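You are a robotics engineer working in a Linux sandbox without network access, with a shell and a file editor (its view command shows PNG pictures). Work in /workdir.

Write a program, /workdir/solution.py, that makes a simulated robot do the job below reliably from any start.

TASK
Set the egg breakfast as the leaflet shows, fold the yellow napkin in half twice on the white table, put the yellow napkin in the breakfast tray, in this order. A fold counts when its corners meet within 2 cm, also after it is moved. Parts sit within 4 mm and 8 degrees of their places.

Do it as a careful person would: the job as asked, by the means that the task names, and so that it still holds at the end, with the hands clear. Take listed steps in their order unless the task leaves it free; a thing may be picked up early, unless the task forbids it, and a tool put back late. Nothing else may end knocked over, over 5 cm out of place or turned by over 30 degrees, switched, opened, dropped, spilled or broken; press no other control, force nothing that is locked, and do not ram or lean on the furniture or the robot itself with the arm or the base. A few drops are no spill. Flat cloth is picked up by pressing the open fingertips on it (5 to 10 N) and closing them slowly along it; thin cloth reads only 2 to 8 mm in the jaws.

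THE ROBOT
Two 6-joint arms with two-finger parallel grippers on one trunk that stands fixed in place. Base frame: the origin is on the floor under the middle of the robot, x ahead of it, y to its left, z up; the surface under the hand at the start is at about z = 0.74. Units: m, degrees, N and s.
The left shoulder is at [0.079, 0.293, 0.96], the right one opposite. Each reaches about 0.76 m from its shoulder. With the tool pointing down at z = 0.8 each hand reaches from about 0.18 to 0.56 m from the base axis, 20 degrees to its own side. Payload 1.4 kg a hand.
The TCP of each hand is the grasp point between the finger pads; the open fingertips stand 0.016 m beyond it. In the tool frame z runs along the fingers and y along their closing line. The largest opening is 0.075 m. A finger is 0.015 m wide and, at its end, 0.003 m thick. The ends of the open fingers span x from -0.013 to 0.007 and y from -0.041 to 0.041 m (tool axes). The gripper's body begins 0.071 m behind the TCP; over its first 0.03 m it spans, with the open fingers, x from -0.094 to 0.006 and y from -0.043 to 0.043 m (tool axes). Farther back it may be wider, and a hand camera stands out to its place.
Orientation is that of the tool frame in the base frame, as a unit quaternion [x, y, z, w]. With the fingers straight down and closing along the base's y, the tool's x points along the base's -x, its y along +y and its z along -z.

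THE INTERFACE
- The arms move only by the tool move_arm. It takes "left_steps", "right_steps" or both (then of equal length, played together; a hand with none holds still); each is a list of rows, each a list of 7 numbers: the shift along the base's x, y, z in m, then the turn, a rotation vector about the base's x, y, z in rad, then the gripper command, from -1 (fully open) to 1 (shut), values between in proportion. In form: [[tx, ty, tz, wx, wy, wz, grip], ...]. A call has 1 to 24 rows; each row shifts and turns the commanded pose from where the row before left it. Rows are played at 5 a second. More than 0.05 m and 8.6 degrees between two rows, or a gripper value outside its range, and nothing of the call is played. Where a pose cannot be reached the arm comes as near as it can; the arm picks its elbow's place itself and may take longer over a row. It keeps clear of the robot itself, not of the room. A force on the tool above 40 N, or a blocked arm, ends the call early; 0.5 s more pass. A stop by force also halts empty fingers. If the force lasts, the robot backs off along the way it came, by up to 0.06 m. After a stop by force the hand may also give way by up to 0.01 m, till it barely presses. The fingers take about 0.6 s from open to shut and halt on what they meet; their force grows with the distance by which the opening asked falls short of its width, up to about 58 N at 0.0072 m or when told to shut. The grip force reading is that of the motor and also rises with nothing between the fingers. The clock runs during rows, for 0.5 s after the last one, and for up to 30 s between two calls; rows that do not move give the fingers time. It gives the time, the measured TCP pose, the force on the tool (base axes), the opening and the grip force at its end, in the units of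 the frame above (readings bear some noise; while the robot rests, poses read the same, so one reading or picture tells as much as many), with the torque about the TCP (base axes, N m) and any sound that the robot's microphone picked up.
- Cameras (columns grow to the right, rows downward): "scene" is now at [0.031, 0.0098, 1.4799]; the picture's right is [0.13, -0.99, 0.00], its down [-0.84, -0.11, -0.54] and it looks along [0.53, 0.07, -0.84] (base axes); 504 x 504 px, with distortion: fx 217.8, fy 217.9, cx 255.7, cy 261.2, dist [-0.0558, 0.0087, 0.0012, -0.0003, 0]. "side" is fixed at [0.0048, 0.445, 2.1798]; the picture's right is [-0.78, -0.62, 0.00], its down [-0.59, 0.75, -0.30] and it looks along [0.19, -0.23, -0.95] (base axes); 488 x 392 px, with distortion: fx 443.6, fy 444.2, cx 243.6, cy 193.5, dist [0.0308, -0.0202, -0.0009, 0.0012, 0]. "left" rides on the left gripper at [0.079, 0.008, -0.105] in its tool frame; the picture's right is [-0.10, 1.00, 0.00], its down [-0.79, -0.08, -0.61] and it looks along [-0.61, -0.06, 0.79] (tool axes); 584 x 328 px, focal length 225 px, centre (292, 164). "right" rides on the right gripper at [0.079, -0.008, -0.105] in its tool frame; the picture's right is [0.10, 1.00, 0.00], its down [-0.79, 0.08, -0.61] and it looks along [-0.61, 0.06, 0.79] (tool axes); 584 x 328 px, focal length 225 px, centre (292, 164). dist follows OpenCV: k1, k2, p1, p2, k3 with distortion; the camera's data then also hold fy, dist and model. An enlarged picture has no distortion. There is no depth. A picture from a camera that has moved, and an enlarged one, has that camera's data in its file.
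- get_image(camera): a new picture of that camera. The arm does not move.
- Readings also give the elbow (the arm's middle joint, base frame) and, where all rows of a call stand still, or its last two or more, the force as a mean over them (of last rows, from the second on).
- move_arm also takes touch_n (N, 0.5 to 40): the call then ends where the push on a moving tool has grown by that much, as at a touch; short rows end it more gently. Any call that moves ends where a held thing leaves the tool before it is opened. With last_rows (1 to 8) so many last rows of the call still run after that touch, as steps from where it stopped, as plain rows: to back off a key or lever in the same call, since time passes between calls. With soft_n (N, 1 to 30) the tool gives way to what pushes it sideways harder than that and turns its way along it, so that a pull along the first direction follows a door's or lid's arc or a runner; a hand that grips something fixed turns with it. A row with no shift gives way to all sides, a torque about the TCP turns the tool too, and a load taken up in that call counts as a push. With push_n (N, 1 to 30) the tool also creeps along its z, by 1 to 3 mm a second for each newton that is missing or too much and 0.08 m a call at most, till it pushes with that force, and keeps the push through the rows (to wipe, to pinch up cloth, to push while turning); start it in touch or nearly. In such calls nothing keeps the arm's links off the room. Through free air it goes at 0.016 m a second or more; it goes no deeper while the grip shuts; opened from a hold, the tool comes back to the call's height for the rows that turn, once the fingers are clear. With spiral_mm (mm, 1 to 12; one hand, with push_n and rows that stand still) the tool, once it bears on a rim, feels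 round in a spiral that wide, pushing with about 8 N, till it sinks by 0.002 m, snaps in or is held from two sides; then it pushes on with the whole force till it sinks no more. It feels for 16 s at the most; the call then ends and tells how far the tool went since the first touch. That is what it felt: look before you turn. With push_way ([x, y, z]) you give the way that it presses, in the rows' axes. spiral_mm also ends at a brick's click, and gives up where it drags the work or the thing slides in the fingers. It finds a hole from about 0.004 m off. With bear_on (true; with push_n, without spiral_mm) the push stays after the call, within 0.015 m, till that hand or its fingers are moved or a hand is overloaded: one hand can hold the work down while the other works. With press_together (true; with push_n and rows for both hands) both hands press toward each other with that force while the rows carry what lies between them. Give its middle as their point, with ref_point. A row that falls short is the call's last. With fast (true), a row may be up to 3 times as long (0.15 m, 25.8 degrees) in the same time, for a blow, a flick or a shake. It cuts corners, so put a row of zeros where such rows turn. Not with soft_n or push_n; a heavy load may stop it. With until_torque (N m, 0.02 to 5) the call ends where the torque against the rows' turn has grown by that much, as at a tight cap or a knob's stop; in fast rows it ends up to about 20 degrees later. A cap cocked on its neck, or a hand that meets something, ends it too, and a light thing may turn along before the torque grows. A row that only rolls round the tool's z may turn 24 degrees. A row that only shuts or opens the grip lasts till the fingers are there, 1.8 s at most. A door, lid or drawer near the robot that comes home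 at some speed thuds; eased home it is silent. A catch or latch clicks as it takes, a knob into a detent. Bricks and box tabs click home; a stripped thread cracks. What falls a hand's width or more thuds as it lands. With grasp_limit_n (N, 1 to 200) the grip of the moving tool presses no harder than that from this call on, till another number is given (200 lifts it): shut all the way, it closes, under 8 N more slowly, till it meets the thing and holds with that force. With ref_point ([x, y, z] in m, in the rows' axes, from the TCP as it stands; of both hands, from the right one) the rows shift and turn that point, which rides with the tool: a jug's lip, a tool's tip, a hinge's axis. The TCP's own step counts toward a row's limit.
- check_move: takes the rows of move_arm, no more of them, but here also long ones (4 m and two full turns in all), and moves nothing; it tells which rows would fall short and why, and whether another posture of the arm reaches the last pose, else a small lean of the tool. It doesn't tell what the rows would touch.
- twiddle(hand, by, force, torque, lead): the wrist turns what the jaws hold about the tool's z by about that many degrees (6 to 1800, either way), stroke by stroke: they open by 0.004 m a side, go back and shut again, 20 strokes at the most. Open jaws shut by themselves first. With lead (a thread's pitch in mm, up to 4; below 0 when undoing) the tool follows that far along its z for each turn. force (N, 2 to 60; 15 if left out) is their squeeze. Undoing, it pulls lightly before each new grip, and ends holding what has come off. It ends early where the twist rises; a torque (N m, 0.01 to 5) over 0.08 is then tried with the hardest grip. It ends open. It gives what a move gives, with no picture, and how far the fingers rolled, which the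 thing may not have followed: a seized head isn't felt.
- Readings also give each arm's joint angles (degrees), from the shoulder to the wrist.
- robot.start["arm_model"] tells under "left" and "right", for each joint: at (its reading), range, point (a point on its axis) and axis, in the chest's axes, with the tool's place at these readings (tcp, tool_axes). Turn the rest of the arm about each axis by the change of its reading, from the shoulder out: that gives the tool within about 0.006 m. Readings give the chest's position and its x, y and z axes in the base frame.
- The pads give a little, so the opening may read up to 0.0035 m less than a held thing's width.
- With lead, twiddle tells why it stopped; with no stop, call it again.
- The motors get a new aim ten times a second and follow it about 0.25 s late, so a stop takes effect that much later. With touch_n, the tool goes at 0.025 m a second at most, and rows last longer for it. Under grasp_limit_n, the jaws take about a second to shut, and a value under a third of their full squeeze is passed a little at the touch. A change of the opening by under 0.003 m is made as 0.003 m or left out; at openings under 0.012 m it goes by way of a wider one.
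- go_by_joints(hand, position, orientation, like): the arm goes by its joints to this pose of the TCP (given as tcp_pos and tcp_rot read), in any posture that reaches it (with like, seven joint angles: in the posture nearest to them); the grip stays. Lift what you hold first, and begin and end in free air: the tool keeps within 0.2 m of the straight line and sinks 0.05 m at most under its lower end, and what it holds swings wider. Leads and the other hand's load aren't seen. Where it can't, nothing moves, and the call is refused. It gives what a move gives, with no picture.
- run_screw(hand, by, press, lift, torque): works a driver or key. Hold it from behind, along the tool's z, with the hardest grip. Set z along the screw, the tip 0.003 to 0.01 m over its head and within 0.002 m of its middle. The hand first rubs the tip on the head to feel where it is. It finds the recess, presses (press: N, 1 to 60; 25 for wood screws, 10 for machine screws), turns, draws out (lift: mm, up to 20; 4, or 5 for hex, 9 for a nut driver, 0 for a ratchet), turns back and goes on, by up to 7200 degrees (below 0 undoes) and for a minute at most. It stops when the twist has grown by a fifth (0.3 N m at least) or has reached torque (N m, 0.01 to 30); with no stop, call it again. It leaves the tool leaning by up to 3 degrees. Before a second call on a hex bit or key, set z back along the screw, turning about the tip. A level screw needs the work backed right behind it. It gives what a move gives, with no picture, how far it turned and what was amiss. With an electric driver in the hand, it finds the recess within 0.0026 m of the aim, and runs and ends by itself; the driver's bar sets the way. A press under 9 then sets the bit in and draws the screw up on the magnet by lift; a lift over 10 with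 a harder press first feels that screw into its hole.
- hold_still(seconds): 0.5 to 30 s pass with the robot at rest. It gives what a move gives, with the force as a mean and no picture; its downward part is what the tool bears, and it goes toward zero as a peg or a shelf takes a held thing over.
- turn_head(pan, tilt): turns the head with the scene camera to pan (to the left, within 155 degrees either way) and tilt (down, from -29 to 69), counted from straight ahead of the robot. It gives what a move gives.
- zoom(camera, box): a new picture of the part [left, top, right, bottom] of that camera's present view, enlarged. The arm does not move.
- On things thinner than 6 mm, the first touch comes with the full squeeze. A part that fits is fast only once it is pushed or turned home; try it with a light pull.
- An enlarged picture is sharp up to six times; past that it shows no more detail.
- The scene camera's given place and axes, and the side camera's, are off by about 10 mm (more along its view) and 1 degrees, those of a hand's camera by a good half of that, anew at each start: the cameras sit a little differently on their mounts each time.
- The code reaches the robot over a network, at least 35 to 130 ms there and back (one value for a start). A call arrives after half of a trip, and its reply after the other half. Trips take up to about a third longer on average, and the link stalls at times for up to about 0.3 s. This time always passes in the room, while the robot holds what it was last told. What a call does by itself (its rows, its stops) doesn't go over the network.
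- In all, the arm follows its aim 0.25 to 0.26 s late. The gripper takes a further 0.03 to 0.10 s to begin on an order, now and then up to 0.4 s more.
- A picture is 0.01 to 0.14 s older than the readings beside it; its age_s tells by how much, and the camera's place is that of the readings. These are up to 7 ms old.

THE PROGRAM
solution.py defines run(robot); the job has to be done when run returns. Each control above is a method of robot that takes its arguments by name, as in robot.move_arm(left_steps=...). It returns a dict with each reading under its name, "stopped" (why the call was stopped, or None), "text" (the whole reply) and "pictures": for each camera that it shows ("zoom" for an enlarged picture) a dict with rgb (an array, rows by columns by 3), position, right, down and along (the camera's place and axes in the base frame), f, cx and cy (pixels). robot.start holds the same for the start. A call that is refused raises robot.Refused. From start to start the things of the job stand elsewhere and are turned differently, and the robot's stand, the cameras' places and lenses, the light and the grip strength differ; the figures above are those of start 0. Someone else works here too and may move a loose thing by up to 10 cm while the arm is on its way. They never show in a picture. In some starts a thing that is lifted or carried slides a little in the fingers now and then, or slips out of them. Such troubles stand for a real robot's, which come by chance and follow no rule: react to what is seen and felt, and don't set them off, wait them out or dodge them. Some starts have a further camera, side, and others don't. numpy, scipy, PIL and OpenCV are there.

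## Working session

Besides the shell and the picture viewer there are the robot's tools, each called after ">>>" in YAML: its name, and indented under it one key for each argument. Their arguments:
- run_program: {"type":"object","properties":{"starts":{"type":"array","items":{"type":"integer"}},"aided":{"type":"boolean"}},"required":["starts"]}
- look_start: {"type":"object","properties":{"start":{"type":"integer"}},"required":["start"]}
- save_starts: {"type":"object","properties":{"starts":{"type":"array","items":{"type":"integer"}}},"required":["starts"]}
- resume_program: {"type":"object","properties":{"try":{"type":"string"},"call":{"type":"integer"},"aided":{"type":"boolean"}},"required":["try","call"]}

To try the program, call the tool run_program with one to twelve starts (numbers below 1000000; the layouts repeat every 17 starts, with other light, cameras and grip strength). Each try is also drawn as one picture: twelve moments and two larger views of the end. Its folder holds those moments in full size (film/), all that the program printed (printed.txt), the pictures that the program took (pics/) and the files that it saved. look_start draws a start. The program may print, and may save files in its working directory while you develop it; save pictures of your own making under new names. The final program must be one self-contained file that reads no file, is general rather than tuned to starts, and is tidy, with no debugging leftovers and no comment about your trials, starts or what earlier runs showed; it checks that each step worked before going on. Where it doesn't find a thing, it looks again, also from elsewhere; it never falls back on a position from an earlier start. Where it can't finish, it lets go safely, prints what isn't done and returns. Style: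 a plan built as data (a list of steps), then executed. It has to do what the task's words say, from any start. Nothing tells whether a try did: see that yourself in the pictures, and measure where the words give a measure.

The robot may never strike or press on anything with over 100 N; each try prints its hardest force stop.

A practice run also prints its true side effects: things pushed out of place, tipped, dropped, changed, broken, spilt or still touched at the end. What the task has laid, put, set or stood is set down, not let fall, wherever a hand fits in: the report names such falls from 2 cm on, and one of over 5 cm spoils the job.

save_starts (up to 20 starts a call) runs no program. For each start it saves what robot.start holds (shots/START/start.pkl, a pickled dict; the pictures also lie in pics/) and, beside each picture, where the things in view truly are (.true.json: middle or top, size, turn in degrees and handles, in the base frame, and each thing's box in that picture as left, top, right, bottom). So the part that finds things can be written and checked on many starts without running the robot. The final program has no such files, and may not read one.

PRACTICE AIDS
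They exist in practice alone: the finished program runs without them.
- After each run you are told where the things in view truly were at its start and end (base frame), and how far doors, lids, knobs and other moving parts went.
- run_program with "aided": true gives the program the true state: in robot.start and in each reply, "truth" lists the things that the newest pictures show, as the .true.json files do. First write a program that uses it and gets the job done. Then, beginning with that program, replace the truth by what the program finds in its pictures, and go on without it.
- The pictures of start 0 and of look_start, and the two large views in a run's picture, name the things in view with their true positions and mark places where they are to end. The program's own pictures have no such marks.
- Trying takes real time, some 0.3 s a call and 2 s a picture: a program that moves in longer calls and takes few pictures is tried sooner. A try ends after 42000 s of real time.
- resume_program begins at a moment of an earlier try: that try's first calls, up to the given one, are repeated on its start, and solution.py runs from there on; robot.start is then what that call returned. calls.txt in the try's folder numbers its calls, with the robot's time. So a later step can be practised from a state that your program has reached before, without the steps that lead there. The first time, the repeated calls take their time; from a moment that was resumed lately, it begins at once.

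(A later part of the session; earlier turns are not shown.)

```bash
cd /workdir; cat src/p8_parts.py
```

```text
# ---------------------------------------------------------------- setting the parts

class Part(Thing):
    """A thing to be set, with the grip force that it bears and its seat.

    It is `placed` while it rests in the seat, and `sits` if it does so properly.  `home` is a flat spot that it has left.
    """

    def __init__(self, name, shape, squeeze, seat):
        super().__init__(shape, None)
        self.name, self.squeeze, self.seat = name, squeeze, seat
        self.doubt, self.home, self.placed, self.sits, self.mistakes = None, None, False, False, []


class Route:
    """The way into a seat.

    The soft arm cannot hit a snug ring or a slot, so the part's low edge is dipped in and drawn against the wall.
    Each stage has its number of rows, the part's lean towards that wall (degrees), how far the part stays back from it
    and above the seat (mm), the pull towards the wall and the push down (N).  Each try has its shift towards the wall,
    and the height above the seat at which the part counts as in (mm).
    """

    def __init__(self, stages, tries):
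        self.stages, self.tries = stages, np.array(tries) * MM


RING = Route([(0, 8, 6, 13, 0, 0), (4, 8, 6, 2, 0, 0), (3, 8, 0, 2, 0, 0.5), (2, 8, 0, 2, 1.8, 0.5), (6, 0, 0, 0, 1.8, 0.5),
              (2, 0, 0, 0, 1, 1.5)], [(0, 2.6), (-2.5, 3.1), (2.5, 3.6), (-1, 4.1)])
BOWL = Route([(0, 0, 0, 11, 0, 0), (5, 0, 0, 0, 0, 0), (2, 0, 0, 0, 0, 2)], [(0, 3.5), (0, 6), (0, 8)])
SLOT = Route([(0, 0, 3, 14, 0, 0), (5, 0, 3, 2, 0, 0), (4, 0, -2, 1, 0.8, 0.2), (2, 0, -2, 1, 1.4, 0.5), (2, 0, 0, 0, 0.8, 1.2)],
             [(0, 3.4), (2.5, 3.6), (-2.5, 3.9), (1, 4.2)])


class Seat:
    """A place in the tray's frame, which covers a part up to the height `hidden`, and the route into it."""

    def __init__(self, T, route, hidden=-1.0):
        self.pose, self.route, self.hidden = T, route, hidden


def hover(T):
    """The pose from which the hand looks at a thing, and goes straight to its grip at T."""
    return shifted(T, 25 * MM * Z - 35 * MM * T[:3, 2])


def tilts_by(angles, ways=6):
    """Rotation vectors that tip a thing by some angles to all sides, and the one that doesn't."""
    return np.array([0 * X] + [angle * DEG * level(2 * np.pi * k / ways) for angle in angles for k in range(ways)])


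def apparent(shift, ray):
    """The length of a shift, with its part along a camera's ray counting less, as that is seen less well."""
    return norm(shift - 0.6 * (shift @ unit(ray)) * unit(ray))


class Setter:
    """Finds the parts, and sets them in the tray with the right hand."""

    def __init__(self, cell, parts):
        self.cell, self.body, self.belief, self.arm = cell, cell.body, cell.belief, cell.body.right
        self.parts, self.views = parts, []
        self.origin = self.anchor = None
        cell.things += parts

    # ---- seeing from afar

    def veiled(self, picture, part=None):
        """The picture without what covers a part or, with no part, without the parts that don't sit in the tray."""
        picture = picture.copy()
        for other in self.parts:
            if other.pose is not None and other is not part:
                if not other.sits if part is None else (norm(other.middle - picture.eye) < norm(part.middle - picture.eye) and
                                                        norm(other.middle[:2] - part.middle[:2]) > 0.015):
                    picture.block(other.surface, 1.5 * MM * picture.scale(other.middle))
        return picture

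    def see_tray(self, arm, pictures, within):
        """Learns from pictures of the tray and of what sits in it, and corrects their poses by it."""
        load = [(Sunk(part.shape, part.seat.hidden), part.seat.pose) for part in self.parts if part.sits]
        fit = self.belief.see_tray(arm, [self.veiled(picture) for picture in pictures], within, load)
        if fit:
            for picture in pictures:
                picture.pose = self.belief.tray @ inv(fit.pose) @ picture.pose
            for part in self.parts:
                part.pose = self.belief.tray @ part.seat.pose if part.sits else part.pose
        return fit

    def overview(self):
        """The head's picture of the tray, with the arms out of the way."""
        self.withdraw()
        self.cell.park(*self.body.arms)
        self.belief.loosen_tray(3 * MM)
        for _ in range(2):
            picture = self.cell.tray_picture(self.belief.tray)
            if self.see_tray(None, [picture], 12 * MM):
                return picture
            self.cell.find_tray()
        raise Trouble('the tray is not where it was')

    def survey(self):
        """Finds the tray and the loose parts anew, and looks farther afield for those not found."""
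        tray, self.views = self.overview(), []
        for part in self.parts:
            part.pose, part.placed = part.pose if part.sits else None, part.sits
        for pictures in self.outlooks(tray):
            self.views += pictures
            if self.search(pictures):
                break

    def outlooks(self, tray):
        """Sets of pictures: the tray and the place to its right, the rest of the table, then views from the hand."""
        x, y = self.belief.tray[:2, 3]
        yield [tray, self.belief.look(None, box(x - 0.19, x + 0.2, y - 0.53, y - 0.11, TABLE, TABLE + 0.05))]
        yield [self.belief.look(None, box(0.2, 0.75, y + side, y + side + 0.45)) for side in (-0.85, -0.3, 0.08)]
        for turn in (-25, 0, 30):
            R = pointing(turn * DEG, 35 * DEG)
            self.cell.travel({self.arm: pose(self.arm.base * [1, 1, 0] + 0.42 * level(turn * DEG) + (SAFE + 0.06) * Z, R)})
            yield [self.belief.look(self.arm)]

    def view_of(self, part):
        """The picture from afar that shows a part best."""
        return max(self.views, key=lambda p: p.shows(p.project(part.surface)).mean() ** 4 * p.scale(part.middle))

    def search(self, pictures):
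        """Looks all over the pictures for the parts that are lost, clearest first.  Tells whether all are found."""
        lost, finds = [part for part in self.parts if part.pose is None], []
        nearest = self.belief.tray[0, 3] - TRAY.HALF[1] - 0.06
        for picture in pictures:
            white = self.cell.whites['scene'] if picture is self.views[0] else picture.white()
            for shape in {part.shape for part in lost}:
                alike = [part for part in lost if part.shape is shape]
                fits = [appraise(picture, white, shape, self.belief.tray @ part.seat.pose, spread(3 * MM, 8 * DEG)) for part in alike]
                for fit in fits + scan(picture, white, shape, nearest):
                    middle = apply(fit.pose, shape.middle)
                    mistakes = sum(norm(middle - place) < 0.025 for part in alike for place in part.mistakes)
                    finds.append((fit.score * 0.7 ** mistakes, middle, fit.pose, alike))
        for score, middle, T, alike in sorted(finds, key=first, reverse=True):
            part = next((part for part in alike if part.pose is None), None)
            if part and score > 0.28 and all(other.pose is None or other.distance(middle) > 4 * MM for other in self.parts):
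                part.pose, part.doubt = T, None
        return all(part.pose is not None for part in lost)

    # ---- seeing from the hand

    def close_up(self, points, margin):
        """An enlarged picture from the hand that holds the points with a margin."""
        return self.belief.look(self.arm, lattice(points[::5], box(*[-margin, margin] * 3)))

    def inspect(self, part):
        """Finds a part that was seen from afar again, in the stance that both cameras bear out."""
        picture = self.veiled(self.close_up(part.surface, 22 * MM), part)
        scene, shape, middle = self.view_of(part), part.shape, part.middle
        guesses = [part.pose] + [held_at(middle, T[:3, :3], shape.middle) for T in shape.stances() if shape is not SPOON]
        afar = [Fit(shape, [scene], T, resting_doubt(shape, T, 5 * MM), 4 * MM, middle) for T in guesses]
        afar = afar[:2] + sorted(afar[2:], key=lambda fit: -fit.support)[:4 if isinstance(shape, Egg) else 2]
        wide = spread(np.array([8, 8, 5]) * MM, 0.5 * DEG)
        near = [seek(picture, shape, fit.pose, fit.covariance + wide, middle, 26 * MM) for fit in afar]
        scores = [0.5 * a.support + b.support - (a.strain + b.strain) / 300 + 0.06 * upright(b.pose) for a, b in zip(afar, near)]
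        fit = near[int(np.argmax(scores))]
        if fit.support < 0.35 or fit.count < 25:
            part.mistakes.append(middle)
            raise Trouble(f'the {part.name} is not where it was seen')
        part.pose, part.doubt = fit.pose, fit.covariance

    def follow(self, part):
        """Fits a resting part anew, after the hand has moved."""
        shape = Sunk(part.shape, part.seat.hidden) if part.placed else part.shape
        picture = self.veiled(self.close_up(part.surface, 14 * MM), part)
        across = unit(np.cross(part.middle - picture.eye, Z))
        ways = across, unit(np.cross(across, part.middle - picture.eye))
        fit = likelier(lambda reach: seek(picture, shape, part.pose, part.doubt + spread(reach / 2, 0.4 * DEG),
                                          part.middle, reach, ways), 5 * MM, 16 * MM)
        if fit.support < 0.3:
            raise Trouble(f'the {part.name} is not where it should be')
        part.pose, part.doubt = fit.pose, fit.covariance

    def seat_view(self, part):
        """A close-up of a part and its seat's surroundings, and the correction that the tray gives to its pose."""
        floor = box(-0.022, 0.022, -0.022, 0.022) + self.site(part) * [1, 1, 0]
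        whole, picture = self.belief.look(self.arm), self.close_up(np.vstack([part.surface, floor.repeat(5, 0)]), 12 * MM)
        before = picture.pose
        for within in (10 * MM, 30 * MM):
            if self.see_tray(self.arm, [whole, picture], within):
                return self.veiled(picture, part), picture.pose @ inv(before)
            self.belief.loosen_tray(5 * MM)
        raise Trouble('the tray is not where it was')

    def sight(self, part):
        """Sees how the part lies in the fingers, where it may have slid, and where that puts it over the tray."""
        arm, shape = self.arm, part.shape
        if not self.holds(part):
            raise Trouble(f'the {part.name} has slipped out')
        tool, part.pose = arm.pose, arm.pose @ arm.load.pose
        picture, correction = self.seat_view(part)
        tool = correction @ tool
        pad, axis = apply(tool, 9 * MM * Z), tool[:3, 1]
        across = unit(np.cross(axis, pad - picture.eye))
        frame = np.c_[across, axis, np.cross(across, axis)]

        def fitted(slid):
            doubt = spread(np.array([1.5, 0.6, 1]) * MM, 0.6 * DEG, frame)
            if not slid:
                return Fit(shape, [picture], tool @ self.anchor, doubt, 4 * MM, pad)
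            swing = 0 if isinstance(shape, Egg) else 7 * DEG
            doubt = doubt + spread(np.array([3, 0, 1.5]) * MM, [DEG, swing, DEG], frame) + spread(shape.width / 6 * Z, 0)
            turns = np.unique(np.arange(-2, 3) * 1.7 * swing)[:, None] * axis
            return seek(picture, shape, tool @ self.anchor, doubt, pad, 0.4 * shape.width + 2 * MM, frame.T[::2], turns)

        fit = likelier(fitted, False, True)
        if fit.support < 0.2:
            raise Trouble(f'the {part.name} does not show in the fingers')
        arm.load.pose, part.pose = inv(tool) @ fit.pose, fit.pose
        if norm(fit.x * [1, 1, 1, 0.04, 0.04, 0.04]) > 3.5 * MM:
            self.anchor = arm.load.pose

    def check(self, part):
        """Sees how a part has come to rest in its seat: from the hand and, unless a ring holds it, from the head."""
        part.pose, part.placed = self.belief.tray @ part.seat.pose, True
        pictures, tray = [self.seat_view(part)[0]], self.belief.tray
        if part.seat.route is not RING:
            pictures.append(self.veiled(self.overview(), part))
            pictures[0].pose = self.belief.tray @ inv(tray) @ pictures[0].pose
        part.sits = self.judge(part, pictures) < (0.72 if part.seat.route is BOWL else 0.88)

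    def judge(self, part, pictures):
        """Fits a part in its seat, and tells how much of the leeway of 4 mm and 8 degrees it clearly takes up."""
        shape, seat, T = part.shape, part.seat, self.belief.tray @ part.seat.pose
        doubt, pivot, turns = spread(np.array([2.5, 2.5, 2]) * MM, np.array([8, 2, 3]) * DEG, T), shape.middle, tilts_by([])
        if seat.route is BOWL:
            doubt, pivot, turns = spread(0.6 * MM, 15 * DEG), shape.BALL, tilts_by([11, 23, 36])
        elif seat.route is RING:
            doubt, pivot, turns = spread(2 * MM, 8 * DEG), 0 * X, tilts_by([11, 25])
        seen, pivot = Sunk(shape, seat.hidden), apply(T, pivot)

        def fitted(askew):
            starts = [seek(picture, seen, T, doubt, pivot, 3 * np.sqrt(doubt[0, 0]), turns=turns).x
                      for picture in pictures] if askew else [np.zeros(6)]
            return max((Fit(seen, pictures, T, doubt, 2.5 * MM, pivot, x) for x in starts), key=lambda fit: fit.support)

        fit = likelier(fitted, False, True)
        if fit.support < 0.22:
            raise Trouble(f'the {part.name} has not stayed where it was put')
        part.pose, part.doubt = fit.pose, fit.covariance
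        shift = max(apparent(part.middle - apply(T, shape.middle), part.middle - picture.eye) for picture in pictures)
        tilt = norm(between(part.pose[:3, shape.AXIS], T[:3, shape.AXIS]))
        return max(shift / (4 * MM), tilt / (8 * DEG)) - max(0, 0.7 - fit.support)

    def holds(self, part):
        return -5 * MM < self.arm.gap - part.shape.width < 3 * MM

    # ---- planning

    def site(self, part):
        return (self.belief.tray @ part.seat.pose)[:3, 3]

    def opening(self, part):
        return part.shape.width + 14 * MM

    def wall(self, part, place):
        """The way to the wall that guides a part: a ring's near side, or the slot's side towards the tray's bed."""
        return -self.belief.tray[:3, 1] if part.seat.route is SLOT else unit((self.arm.base - place) * [1, 1, 0])

    def staged(self, part, place, stage):
        """The motion that takes a part from a place to a stage of its route there, and the force at that stage."""
        _, lean, back, height, pull, push = stage
        way = self.wall(part, place)
        x = np.r_[(height * Z - back * way) * MM, lean * DEG * np.cross(Z, way)]
        return nudge(x, place + 0.4 * part.shape.width * way), pull * way - push * Z

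    def rating(self, part, U, place, seating, bound=np.inf):
        """The cost of the tool's pose U for a part at a place, where it may be about to be seated."""
        arm = self.arm
        if U[2, 2] > -0.3 or arm.margin(U) < 1.5 * DEG:
            return np.inf
        poses = [U, hover(U)] + ([self.staged(part, place, part.seat.route.stages[1])[0] @ U] if seating else [])
        margin, q = min(map(arm.margin, poses + [shifted(U, 0.03 * Z)])), arm.inverse(U)
        cost = (max(0, 12 * DEG - margin) / (4 * DEG)) ** 2 + (max(0, 22 * MM - arm.slack(U)) / (5 * MM)) ** 2
        cost += (q[4] / (40 * DEG)) ** 2 + (q[5] / (70 * DEG)) ** 2
        if margin < 1.5 * DEG or cost > bound:
            return np.inf
        cups = [other for other in self.parts if other.shape is CUP and other.sits and norm(other.middle[:2] - place[:2]) < 0.022]
        centres, radii = arm.spheres(U, part.shape.width)
        room = min([self.cell.clearance(arm, P, self.opening(part), [part] + cups, part.shape is SPOON, loaded=False)
                    for P in poses + [blend(U, poses[1], 0.3)]] + [arm.guard(P) - 5 * MM for P in poses] +
                   [3 * (cup.distance(centres) - radii).min() for cup in cups])
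        return cost + (max(0, 9 * MM - room) / (2.5 * MM)) ** 2 + 20 * max(0, -room / MM) if room > -4 * MM else np.inf

    def reach(self, part, hold, turns, seating):
        """The cost and the best pose of the tool that has this hold on a part in one of some poses."""
        best = np.inf, None
        for T, cost in turns:
            if cost < best[0]:
                cost += self.rating(part, T @ hold, T[:3, 3], seating, best[0] - cost)
                best = min(best, (cost, T @ hold), key=first)
        return best

    def seatings(self, part):
        return part.shape.turns(self.belief.tray @ part.seat.pose, part.seat.route is not RING)

    def ways(self, part, turns, seating=False, only=None):
        """For each hold, what reach gives, with the hold's own cost shared between picking and placing."""
        ways = []
        for k, (hold, own) in enumerate(part.shape.holds()):
            cost, U = self.reach(part, hold, turns, seating) if only is None or only[k][1] is not None else (np.inf, None)
            ways.append((cost + own / 2, U, seating))
        return ways

    def stops(self, part):
        """Poses in which a part can be left for a while on a free, flat spot: upright ones first."""
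        base, shape = self.arm.base, part.shape
        bed = lattice([-0.045 * X, 0.045 * X], [-0.04 * Y, 0.04 * Y]) + TRAY.BED
        spots = [spot for spot in [*apply(self.belief.tray, bed), *(other.home for other in self.parts if other.home is not None)]
                 if all(other is part or other.pose is None or other.distance(spot + 0.02 * Z) > 0.04 for other in self.parts)]
        spots = sorted(spots, key=lambda spot: abs(norm((spot - base)[:2]) - 0.35))[:3]
        standing = [pose(spot) for spot in spots if shape in (CUP, SALT, PEPPER)]
        return standing + [shifted(shape.lying(heading(spot - base) + turn * DEG), spot) for turn in (0, -50, 50, -95, 95) for spot in spots]

    def plan(self, part, direct):
        """The tool's poses for picking and placing a part, and whether that is in its seat.

        A part that can't be brought to its seat in one grip is first put down elsewhere, turned a better way.
        """
        def cheapest(picks, ends):
            return min(((a[0] + b[0], a[1]) + b[1:] for a, b in zip(picks, ends)), key=first)

        picks, ends = self.ways(part, part.shape.turns(part.pose, False)), direct
        for stop in self.stops(part):
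            if cheapest(picks, ends)[0] < 45:
                break
            later = 15 + cheapest(self.ways(part, part.shape.turns(stop, False), only=ends), ends)[0]
            if later < cheapest(picks, ends)[0]:
                places = self.ways(part, part.shape.turns(stop, True))
                ends = [min(end, (cost + later, U, False), key=first) for end, (cost, U, _) in zip(ends, places)]
        if cheapest(picks, ends)[0] == np.inf:
            raise Trouble(f'there is no way to grip the {part.name}')
        return cheapest(picks, ends)[1:]

    # ---- doing

    def pick(self, part):
        """Takes a part, and returns the tool's pose for placing it and whether that is in its seat."""
        arm, body, direct = self.arm, self.body, self.ways(part, self.seatings(part), True)
        grip, *end = self.plan(part, direct)
        for k in range(3):
            above = hover(grip)
            if norm(arm.target[:3, 3] - above[:3, 3]) > 0.025 or norm(rotvec(above @ inv(arm.target))) > 25 * DEG:
                self.withdraw()
                self.cell.travel({arm: self.raised(above, 0.03)}, {arm: self.opening(part)})
                body.move({arm: arm.line(above, 0.09)}, rest=1)
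            elif k:
                break
            (self.inspect if part.doubt is None else self.follow)(part)
            grip, *end = self.plan(part, direct)
        spot = apply(inv(grip) @ part.pose, part.shape.waist)
        path = arm.line(hover(grip), 0.08) + arm.line(blend(grip, hover(grip), 0.2), 0.07, hover(grip))
        body.move({arm: path}, {arm: [self.opening(part)]}, rest=1)
        for k in range(4):
            self.follow(part)
            grip = held_at(apply(part.pose, part.shape.waist), self.square(part, grip), spot)
            if k == 3 or norm(grip[:3, 3] - arm.pose[:3, 3]) < (1.8 + 0.6 * k) * MM:
                break
            body.adjust(arm, grip, free=part.shape is not SPOON)
        held, self.origin = inv(arm.pose) @ part.pose, (arm.pose, part.surface[:, 2].min())
        body.grip(arm, 0, 2, grasp_limit_n=part.squeeze)
        if not self.holds(part):
            raise Trouble(f'the {part.name} is not in the fingers')
        self.anchor = shifted(held, -apply(held, part.shape.waist)[1] * Y)
        if part.home is None and part.seat.route is RING and upright(part.pose):
            part.home = part.pose[:3, 3]
        arm.load, part.placed = Thing(part.shape, self.anchor), False
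        return end

    def square(self, part, T):
        """The tool's rotation, corrected so that the closing line lies across the part's axis."""
        axis = part.pose[:3, part.shape.AXIS]
        return rot(between(T[:3, 1], unit(T[:3, 1] - (T[:3, 1] @ axis) * axis))) @ T[:3, :3]

    def raised(self, T, by):
        """A pose that much higher, drawn back as far as it takes to stay in reach."""
        back = unit((self.arm.base - T[:3, 3]) * [1, 1, 0])
        options = [shifted(T, by * Z + step * back) for step in np.arange(0, 0.05, 0.01)]
        return next((U for U in options if self.arm.margin(U) > 2 * DEG), T)

    def withdraw(self):
        """Lifts the hand clear of the things if it is down among them."""
        arm = self.arm
        if arm.target[2, 3] < SAFE - 0.03:
            self.body.move({arm: arm.line(self.raised(arm.target, SAFE - 0.02 - arm.target[2, 3]), 0.1)})

    def carry(self, part, T):
        """Carries the part to the tool pose T, no higher than it takes to pass all else."""
        arm, routes = self.arm, []
        for height in (0.05, 0.07, 0.09, 0.11, 0.13):
            lifts = [max(TABLE + height - apply(U, arm.load.surface)[:, 2].min(), least)
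                     for U, least in ((arm.target, 0.025), (T, 0.008))]
            start, end = self.raised(arm.target, lifts[0]), self.raised(T, lifts[1])
            swing = [self.raised(U, max(0, min(start[2, 3], end[2, 3]) - U[2, 3])) for U in arm.sweep(end, 0.14, start=start)]
            room = min(min(self.cell.clearance(arm, U, part.shape.width, [part], litter=0.012), arm.guard(U) + 12 * MM) for U in swing)
            routes.append((room, arm.line(start, 0.07) + swing + arm.line(T, 0.08, end)))
            if room > 24 * MM:
                break
        self.body.move({arm: max(routes, key=first)[1]}, rest=1)

    def seated(self, part, aim):
        """The tool's pose that takes the part from where it was just seen to an aim."""
        shift, turn = part.shape.miss(part.pose, self.belief.tray @ aim)
        return nudge(np.r_[shift, turn], apply(part.pose, part.shape.waist * (part.shape is SPOON))) @ self.arm.pose

    def bring(self, part, T):
        """Carries the part over its seat, where the tool is to have the pose T, and returns the part's aim."""
        goal, _ = min(self.seatings(part), key=lambda way: norm(part.shape.miss(T @ self.arm.load.pose, way[0])[1]) / DEG + way[1] / 10)
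        aim = inv(self.belief.tray) @ goal
        self.carry(part, shifted(self.staged(part, self.site(part), part.seat.route.stages[0])[0] @ T, 11 * MM * Z))
        self.sight(part)
        return aim

    def insert(self, part, aim, bias):
        """Lines the part up while the hand's camera watches it and the seat, then takes it along the seat's route.

        The route is shifted towards the guiding wall by the bias.  Returns how far the part has stayed above the aim.
        """
        arm, stages, site = self.arm, part.seat.route.stages, self.site(part)
        start, _ = self.staged(part, site, stages[0])
        for k in range(4):
            self.body.adjust(arm, start @ self.seated(part, aim))
            self.sight(part)
            miss = motion(start @ self.seated(part, aim) @ inv(arm.pose), part.pose[:3, 3])
            if norm(miss[:3] * [1, 1, 0.5]) < (3 + 0.5 * k) * MM and norm(miss[3:]) < 3 * DEG:
                break
        home, path, pushes = shifted(self.seated(part, aim), bias * self.wall(part, site)), [arm.pose], [np.zeros(3)]
        for stage in stages[1:]:
            (offset, push), shares = self.staged(part, self.site(part), stage), np.arange(1, stage[0] + 1) / stage[0]
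            path += [blend(path[-1], offset @ home, share) for share in shares]
            pushes += [pushes[-1] + share * (push - pushes[-1]) for share in shares]
        arm.goal, seen = arm.q, inv(arm.pose) @ part.pose
        self.body.move({arm: path[1:]}, pushes=pushes[1:], free=False)
        self.belief.loosen_tray(1.5 * MM)
        return -part.shape.miss(arm.pose @ seen, self.belief.tray @ aim)[0][2]

    def place(self, part, T):
        """Puts the part in its seat, lets go and looks at the result."""
        arm, aim = self.arm, self.bring(part, T)
        if self.rating(part, self.seated(part, aim), self.site(part), True) == np.inf:
            _, T = self.reach(part, inv(arm.load.pose), self.seatings(part), True)
            if T is None:
                raise Trouble(f'the {part.name} lies badly in the fingers')
            aim = self.bring(part, T)
        for bias, height in part.seat.route.tries:
            if self.insert(part, aim, bias) < height:
                self.let_go()
                return self.check(part)
            self.body.adjust(arm, shifted(arm.pose, 20 * MM * Z), free=False)
            self.sight(part)
        raise Trouble(f'the {part.name} does not go into its place')

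    def lay(self, part, T):
        """Puts the part down on a flat spot, with the tool at T."""
        self.carry(part, shifted(T, 12 * MM * Z))
        self.body.adjust(self.arm, T, speed=0.02, free=False)
        self.let_go()
        part.pose = None

    def let_go(self):
        """Eases off the arm, opens the fingers and draws back."""
        arm = self.arm
        arm.goal, arm.way = arm.q, np.zeros(6)
        self.body.move({arm: [arm.pose] * 4}, {arm: np.linspace(arm.gap, arm.gap + 11 * MM, 5)[[0, 1, 2, 4]]}, free=False)
        arm.load, arm.goal = None, arm.q
        up = shifted(arm.pose, 0.012 * Z)
        away = hover(arm.pose) if arm.margin(hover(arm.pose)) > 0 else self.raised(up, 0.02)
        self.body.move({arm: arm.line(up, 0.04) + arm.line(away, 0.07, up)}, rest=1, free=False)

    def give_up(self, part):
        """Frees the hand after a trouble: what it still holds is put back where it was taken."""
        with suppress(Trouble):
            if self.arm.load and self.holds(part):
                T, floor = self.origin
                self.lay(part, shifted(T, (floor - apply(T, self.arm.load.surface)[:, 2].min()) * Z))
        if self.arm.opening == 0:
            self.let_go()
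        part.pose, part.placed, part.sits = None, False, False

    def attempt(self, part):
        """Brings a part one grip nearer to its seat."""
        if part.pose is None:
            self.survey()
        if part.pose is None:
            raise Trouble(f'the {part.name} is not to be seen')
        T, seating = self.pick(part)
        (self.place if seating else self.lay)(part, T)

    def set(self, part):
        """Brings a part into its seat, whatever way it lies."""
        for _ in range(9):
            try:
                self.attempt(part)
            except Trouble:
                self.give_up(part)
            if part.sits:
                return
        raise Trouble(f'the {part.name} is not in its place')

    def review(self):
        """Looks from the head whether the parts still sit; the eggs stand for their cups."""
        picture = self.overview()
        for part in self.parts:
            if part.sits and part.shape is not CUP:
                try:
                    part.sits = self.judge(part, [self.veiled(picture, part)]) < 1
                except Trouble:
                    self.give_up(part)
```

```bash
cd /workdir; ls; ls src; wc -l src/p*.py; cat build.sh; cat src/x_parts.py; cat src/e23.py; cat src/e27.py
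```

```text
build.sh
lab
mont.py
old
pics
runs
shots
solution.py
src
start0
tmp
tmp2
dev.py
e1.py
e10.py
e11.py
e12.py
e13.py
e14.py
e15.py
e16.py
e17.py
e18.py
e19.py
e2.py
e20.py
e21.py
e22.py
e23.py
e24.py
e25.py
e26.py
e27.py
e3.py
e4.py
e5.py
e6.py
e7.py
e8.py
e9.py
exp_base.py
kin.py
off.py
p1_math.py
p2_vision.py
p3_shapes.py
p4_robot.py
p5_belief.py
p6_find.py
p7_cell.py
p8_parts.py
p9a_napkin_sight.py
p9b_hands.py
p9c_folder.py
vis0.py
x_cloth.py
x_cone.py
x_f2.py
x_f3.py
x_face.py
x_flap.py
x_fold.py
x_parts.py
x_spy.py
x_two.py
   142 src/p1_math.py
   267 src/p2_vision.py
   302 src/p3_shapes.py
   274 src/p4_robot.py
   128 src/p5_belief.py
    71 src/p6_find.py
   133 src/p7_cell.py
   513 src/p8_parts.py
   113 src/p9a_napkin_sight.py
   179 src/p9b_hands.py
   597 src/p9c_folder.py
  2719 total
#!/bin/bash
cd /workdir
if [ -z "$1" ]; then cat src/p[0-9]*.py > solution.py; else cat src/p[0-9]*.py src/dev.py "$@" > solution.py; fi
python3 - <<'P'
import ast,collections
t=ast.parse(open('solution.py').read()); n=collections.Counter()
for s in t.body:
    if isinstance(s,(ast.FunctionDef,ast.ClassDef)): n[s.name]+=1
    elif isinstance(s,ast.Assign):
        for x in s.targets:
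            for y in ast.walk(x):
                if isinstance(y,ast.Name) and isinstance(y.ctx,ast.Store): n[y.id]+=1
print('duplicates:',[k for k,v in n.items() if v>1])
P
wc -l solution.py
def ring(k): return Seat(pose([TRAY.RINGS[k][0],TRAY.RING_Y,6*MM]),RING,7*MM)
def bowl(k): return Seat(pose([TRAY.RINGS[k][0],TRAY.RING_Y,32.3*MM]),BOWL,19*MM)
def job(egg=14):
    return [Part('egg cup',CUP,30,ring(0)),Part('egg cup',CUP,30,ring(3)),Part('salt shaker',SALT,30,ring(1)),Part('pepper shaker',PEPPER,30,ring(2)),
      Part('brown boiled egg',BROWN_EGG,egg,bowl(0)),Part('white boiled egg',WHITE_EGG,egg,bowl(3)),Part('wooden egg spoon',SPOON,25,Seat(pose([0,.0788,.016]),SLOT))]
def nearest_truth(robot,part):
    return min(robot.truth[part.name],key=lambda t:norm(np.array(t['centre'])-part.middle))
def tilt_of(T): return np.arccos(np.clip(T[2,2],-1,1))/DEG
def versus(robot,c,part):
    """estimate and truth in the tray frame"""
    if part.pose is None: return 'none'
    t=nearest_truth(robot,part); tr=apply(inv(true_pose(robot.truth['breakfast tray'][0])),t['centre']); es=apply(inv(c.belief.tray),part.middle)
    return f"err{mm(es-tr).tolist()} tilt {tilt_of(part.pose):.0f}/{t['tilt']}"
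def in_seat(robot,part):
    goal=apply(true_pose(robot.truth['breakfast tray'][0])@part.seat.pose,part.shape.middle); t=min(robot.truth[part.name],key=lambda t:norm(np.array(t['centre'])-goal))
    return mm((np.array(t['centre'])-goal)@true_pose(robot.truth['breakfast tray'][0])[:3,:3]).tolist(),t['tilt'],round(wrap((t['yaw']-robot.truth['breakfast tray'][0]['yaw'])*DEG)/DEG)
def spy(robot,c,S):
    robot.data=[]; look=c.belief.look; R=c.body.right; S.fits=[]; S.label=''
    def keep(*k):
        p=look(*k); robot.data.append(dict(call=len(robot.log)-1,label=S.label,camera=p.pose,tool=R.pose,gap=R.gap,tray=c.belief.tray,parts=[(q.name,q.pose,q.placed) for q in S.parts],truth=dict(robot.truth),hand=bool(k) and k[0] is not None,load0=R.load and R.load.pose,anchor=S.anchor,
          arms={a.side:(a.pose,a.gap) for a in c.body.arms},side=k[0].side if k and k[0] is not None else 'scene')); return p
    c.belief.look=keep; g=globals(); lk=g['likelier']
    def lk1(f,a,b):
        def f1(x): r=f(x); S.fits.append(r); return r
        S.fits=[]; r=lk(f1,a,b); S.fits=S.fits[-2:] if len(S.fits)<=2 else [S.fits[0],S.fits[-1]]; return r
    seek0=g['seek']
    def seek1(*a,**k):
        f=seek0(*a,**k)
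        if S.label.startswith(('inspect','check')): S.fits.append(f)
        return f
    g['seek']=seek1; g['likelier']=lk1; see=c.belief.see_tray
    def see1(*a,**k): S.trayfit=see(*a,**k); return S.trayfit
    c.belief.see_tray=see1
    def wrap_(name):
        f=getattr(S,name)
        def h(part,*a,**k):
            S.fits=[]; S.trayfit=None; S.label=name+' '+part.name; n=len(robot.data)
            try: return f(part,*a,**k)
            finally:
                if len(robot.data)>n: robot.data[-1].update(result=part.pose,load=R.load and R.load.pose,part=part.name,fit=S.fits[-1].pose if S.fits else None,traypose=S.trayfit and S.trayfit.pose,after=c.belief.tray)
                more=''
                if name=='sight' and part.pose is not None and R.load:
                    sh,tu=part.shape.miss(part.pose,c.belief.tray@part.seat.pose); more=f'off{mm(-sh@c.belief.tray[:3,:3]).tolist()} {norm(tu)/DEG:.0f}d held{mm(apply(R.load.pose,part.shape.waist)).tolist()} true{in_seat(robot,part)[0]}'
                if name=='follow' and part.pose is not None: more=f'tool{mm(apply(inv(R.pose),apply(part.pose,part.shape.waist))).tolist()}'
                robot.say(' ',name,[round(x.support,2) for x in S.fits],'T%.2f'%S.trayfit.support if S.trayfit else '',versus(robot,c,part),more)
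        setattr(S,name,h)
    for n in ('inspect','follow','sight','check'): wrap_(n)
    def note(name):
        f=getattr(S,name)
        def h(part,*a,**k):
            if name=='attempt':
                if time.time()-robot.t0>getattr(robot.__dict__.get('cap'),'real',1e9): raise KeyboardInterrupt
                robot.say('==',part.name)
            try: r=f(part,*a,**k)
            except Trouble as e:
                if name in ('attempt',): robot.say('TROUBLE',e,in_seat(robot,part))
                raise
            if name=='pick': robot.say('picked gap',mm(R.gap),'tilt',round(tilt_of(R.pose@pose(rotation=rot(np.pi*X)))),'q',(R.q/DEG).round().astype(int).tolist(),'place q',(R.joints(r[0])/DEG).round().astype(int).tolist(),'' if r[1] else 'VIA')
            elif name=='attempt': robot.say('RESULT',part.name,part.sits,*in_seat(robot,part),'tray',robot.truth['breakfast tray'][0]['centre'][:2])
            return r
        setattr(S,name,h)
    for n in ('pick','attempt'): note(n)
    ins=S.insert; jd=S.judge
    def insert(part,aim,bias):
        h=ins(part,aim,bias); robot.say('  insert',mm(bias),'high',mm(h),*in_seat(robot,part)); return h
    def judge(part,pics):
        v=jd(part,pics); robot.say('  judge',part.name[:6],round(v,2),(motion(inv(c.belief.tray@part.seat.pose)@part.pose,part.shape.middle)*[1e3,1e3,1e3,57,57,57]).round(1).tolist(),*in_seat(robot,part)); return v
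    S.insert=insert; S.judge=judge
    survey0=S.survey
    def survey():
        S.label='survey'; survey0()
        robot.say('survey',len(S.views),[None if p.pose is None else 'S' if p.sits else (int(1e3*norm(np.array(nearest_truth(robot,p)['centre'])-p.middle)),int(tilt_of(p.pose))) for p in S.parts])
    S.survey=survey
def true_part(t,shape): return held_at(np.array(t['centre']),rot(t['yaw']*DEG*Z)@rot(t['tilt']*DEG*Y),shape.middle)
VIEWS=[(0,10,0,.42),(35,10,-15,.38),(-30,25,10,.34)]
@recorded
def run(robot):
    c=Cell(robot); L,R=c.body.arms; S=Setter(c,job()); spy(robot,c,S); b=c.belief; robot.cap=36*60
    c.park(L,R); c.find_tray(); T=true_pose(robot.truth['breakfast tray'][0]); robot.say('tray',mm(motion(b.tray@inv(T),T[:3,3])))
    S.survey()
    robot.say('calib',c.calibrate(R),'tray',mm(motion(b.tray@inv(T),T[:3,3])))
    S.survey()
    try:
        for part in S.parts:
            try: S.set(part)
            except Trouble as e: robot.say('FAILED',e)
        S.review()
    except KeyboardInterrupt: pass
    robot.say('END',[in_seat(robot,p)[:2] for p in S.parts])
@recorded
def run(robot):
    c,F,shots=start_cloth(robot); rng=np.random.default_rng(int(abs(robot.start['left_tcp_pos'][1])*1e4))
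    tidy,smooth,short,draw,hover=Corner.tidy,Corner.smooth,Corner.shortfalls,Corner.draw_on,Corner.hover
    def stack(s):
        K=corners(robot); ws=[rot(a*DEG*Z)@s.inward for a in (45,-45)]; order=[i for i in (0,3,2,1) if norm(flat(K[i]-s.tip))<.07]
        if order==[2,1]: order=[1,2]
        P=K[order]; return 'K%s u %s v %s z %s max %d'%(''.join(map(str,order)),*(I((P-s.tip0)@w) for w in ws),I(P[:,2]-TABLE-s.floor),max([0]+I([norm(a-b) for a,b in itertools.combinations(P,2)])))
    def guard(f,name):
        def h(s,*a,**k):
            try: return f(s,*a,**k)
            except Trouble as e: robot.say('TROUBLE',name,e); raise
        return h
    def ti(s,*a):
        s.tip0=s.tip; s.SPAN=rng.choice([22,28,36])*MM; robot.say('TIDY',s.arm.side,'span',I(s.SPAN),stack(s)); tidy(s,*a); robot.say('TIDIED',stack(s))
    def sh(s): r=short(s); robot.say('  short',I([x[0] for x in r]),stack(s)); return r
    def dr(s,hem,lack,spot,way):
        H=F.hands; rise,press=H.rise,H.press
        def p(arm,T,f):
            r=press(arm,T,f); c.belief.look(arm); robot.say('  pressed',hem,'gap',mm(arm.gap),'off',I((fingertips(arm.pose)-fingertips(T))@way),'z',I(fingertips(arm.pose)[2]-TABLE),stack(s)); return r
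        def r(arm): c.belief.look(arm); robot.say('  squeezed gap',mm(arm.gap),stack(s)); rise(arm)
        H.rise,H.press=r,p
        try: draw(s,hem,lack,spot,way)
        finally: H.rise,H.press=rise,press
    Corner.tidy,Corner.shortfalls,Corner.draw_on,Corner.smooth=ti,guard(sh,'short'),guard(dr,'draw'),guard(smooth,'smooth')
    cloth(robot,c,F,shots)
```

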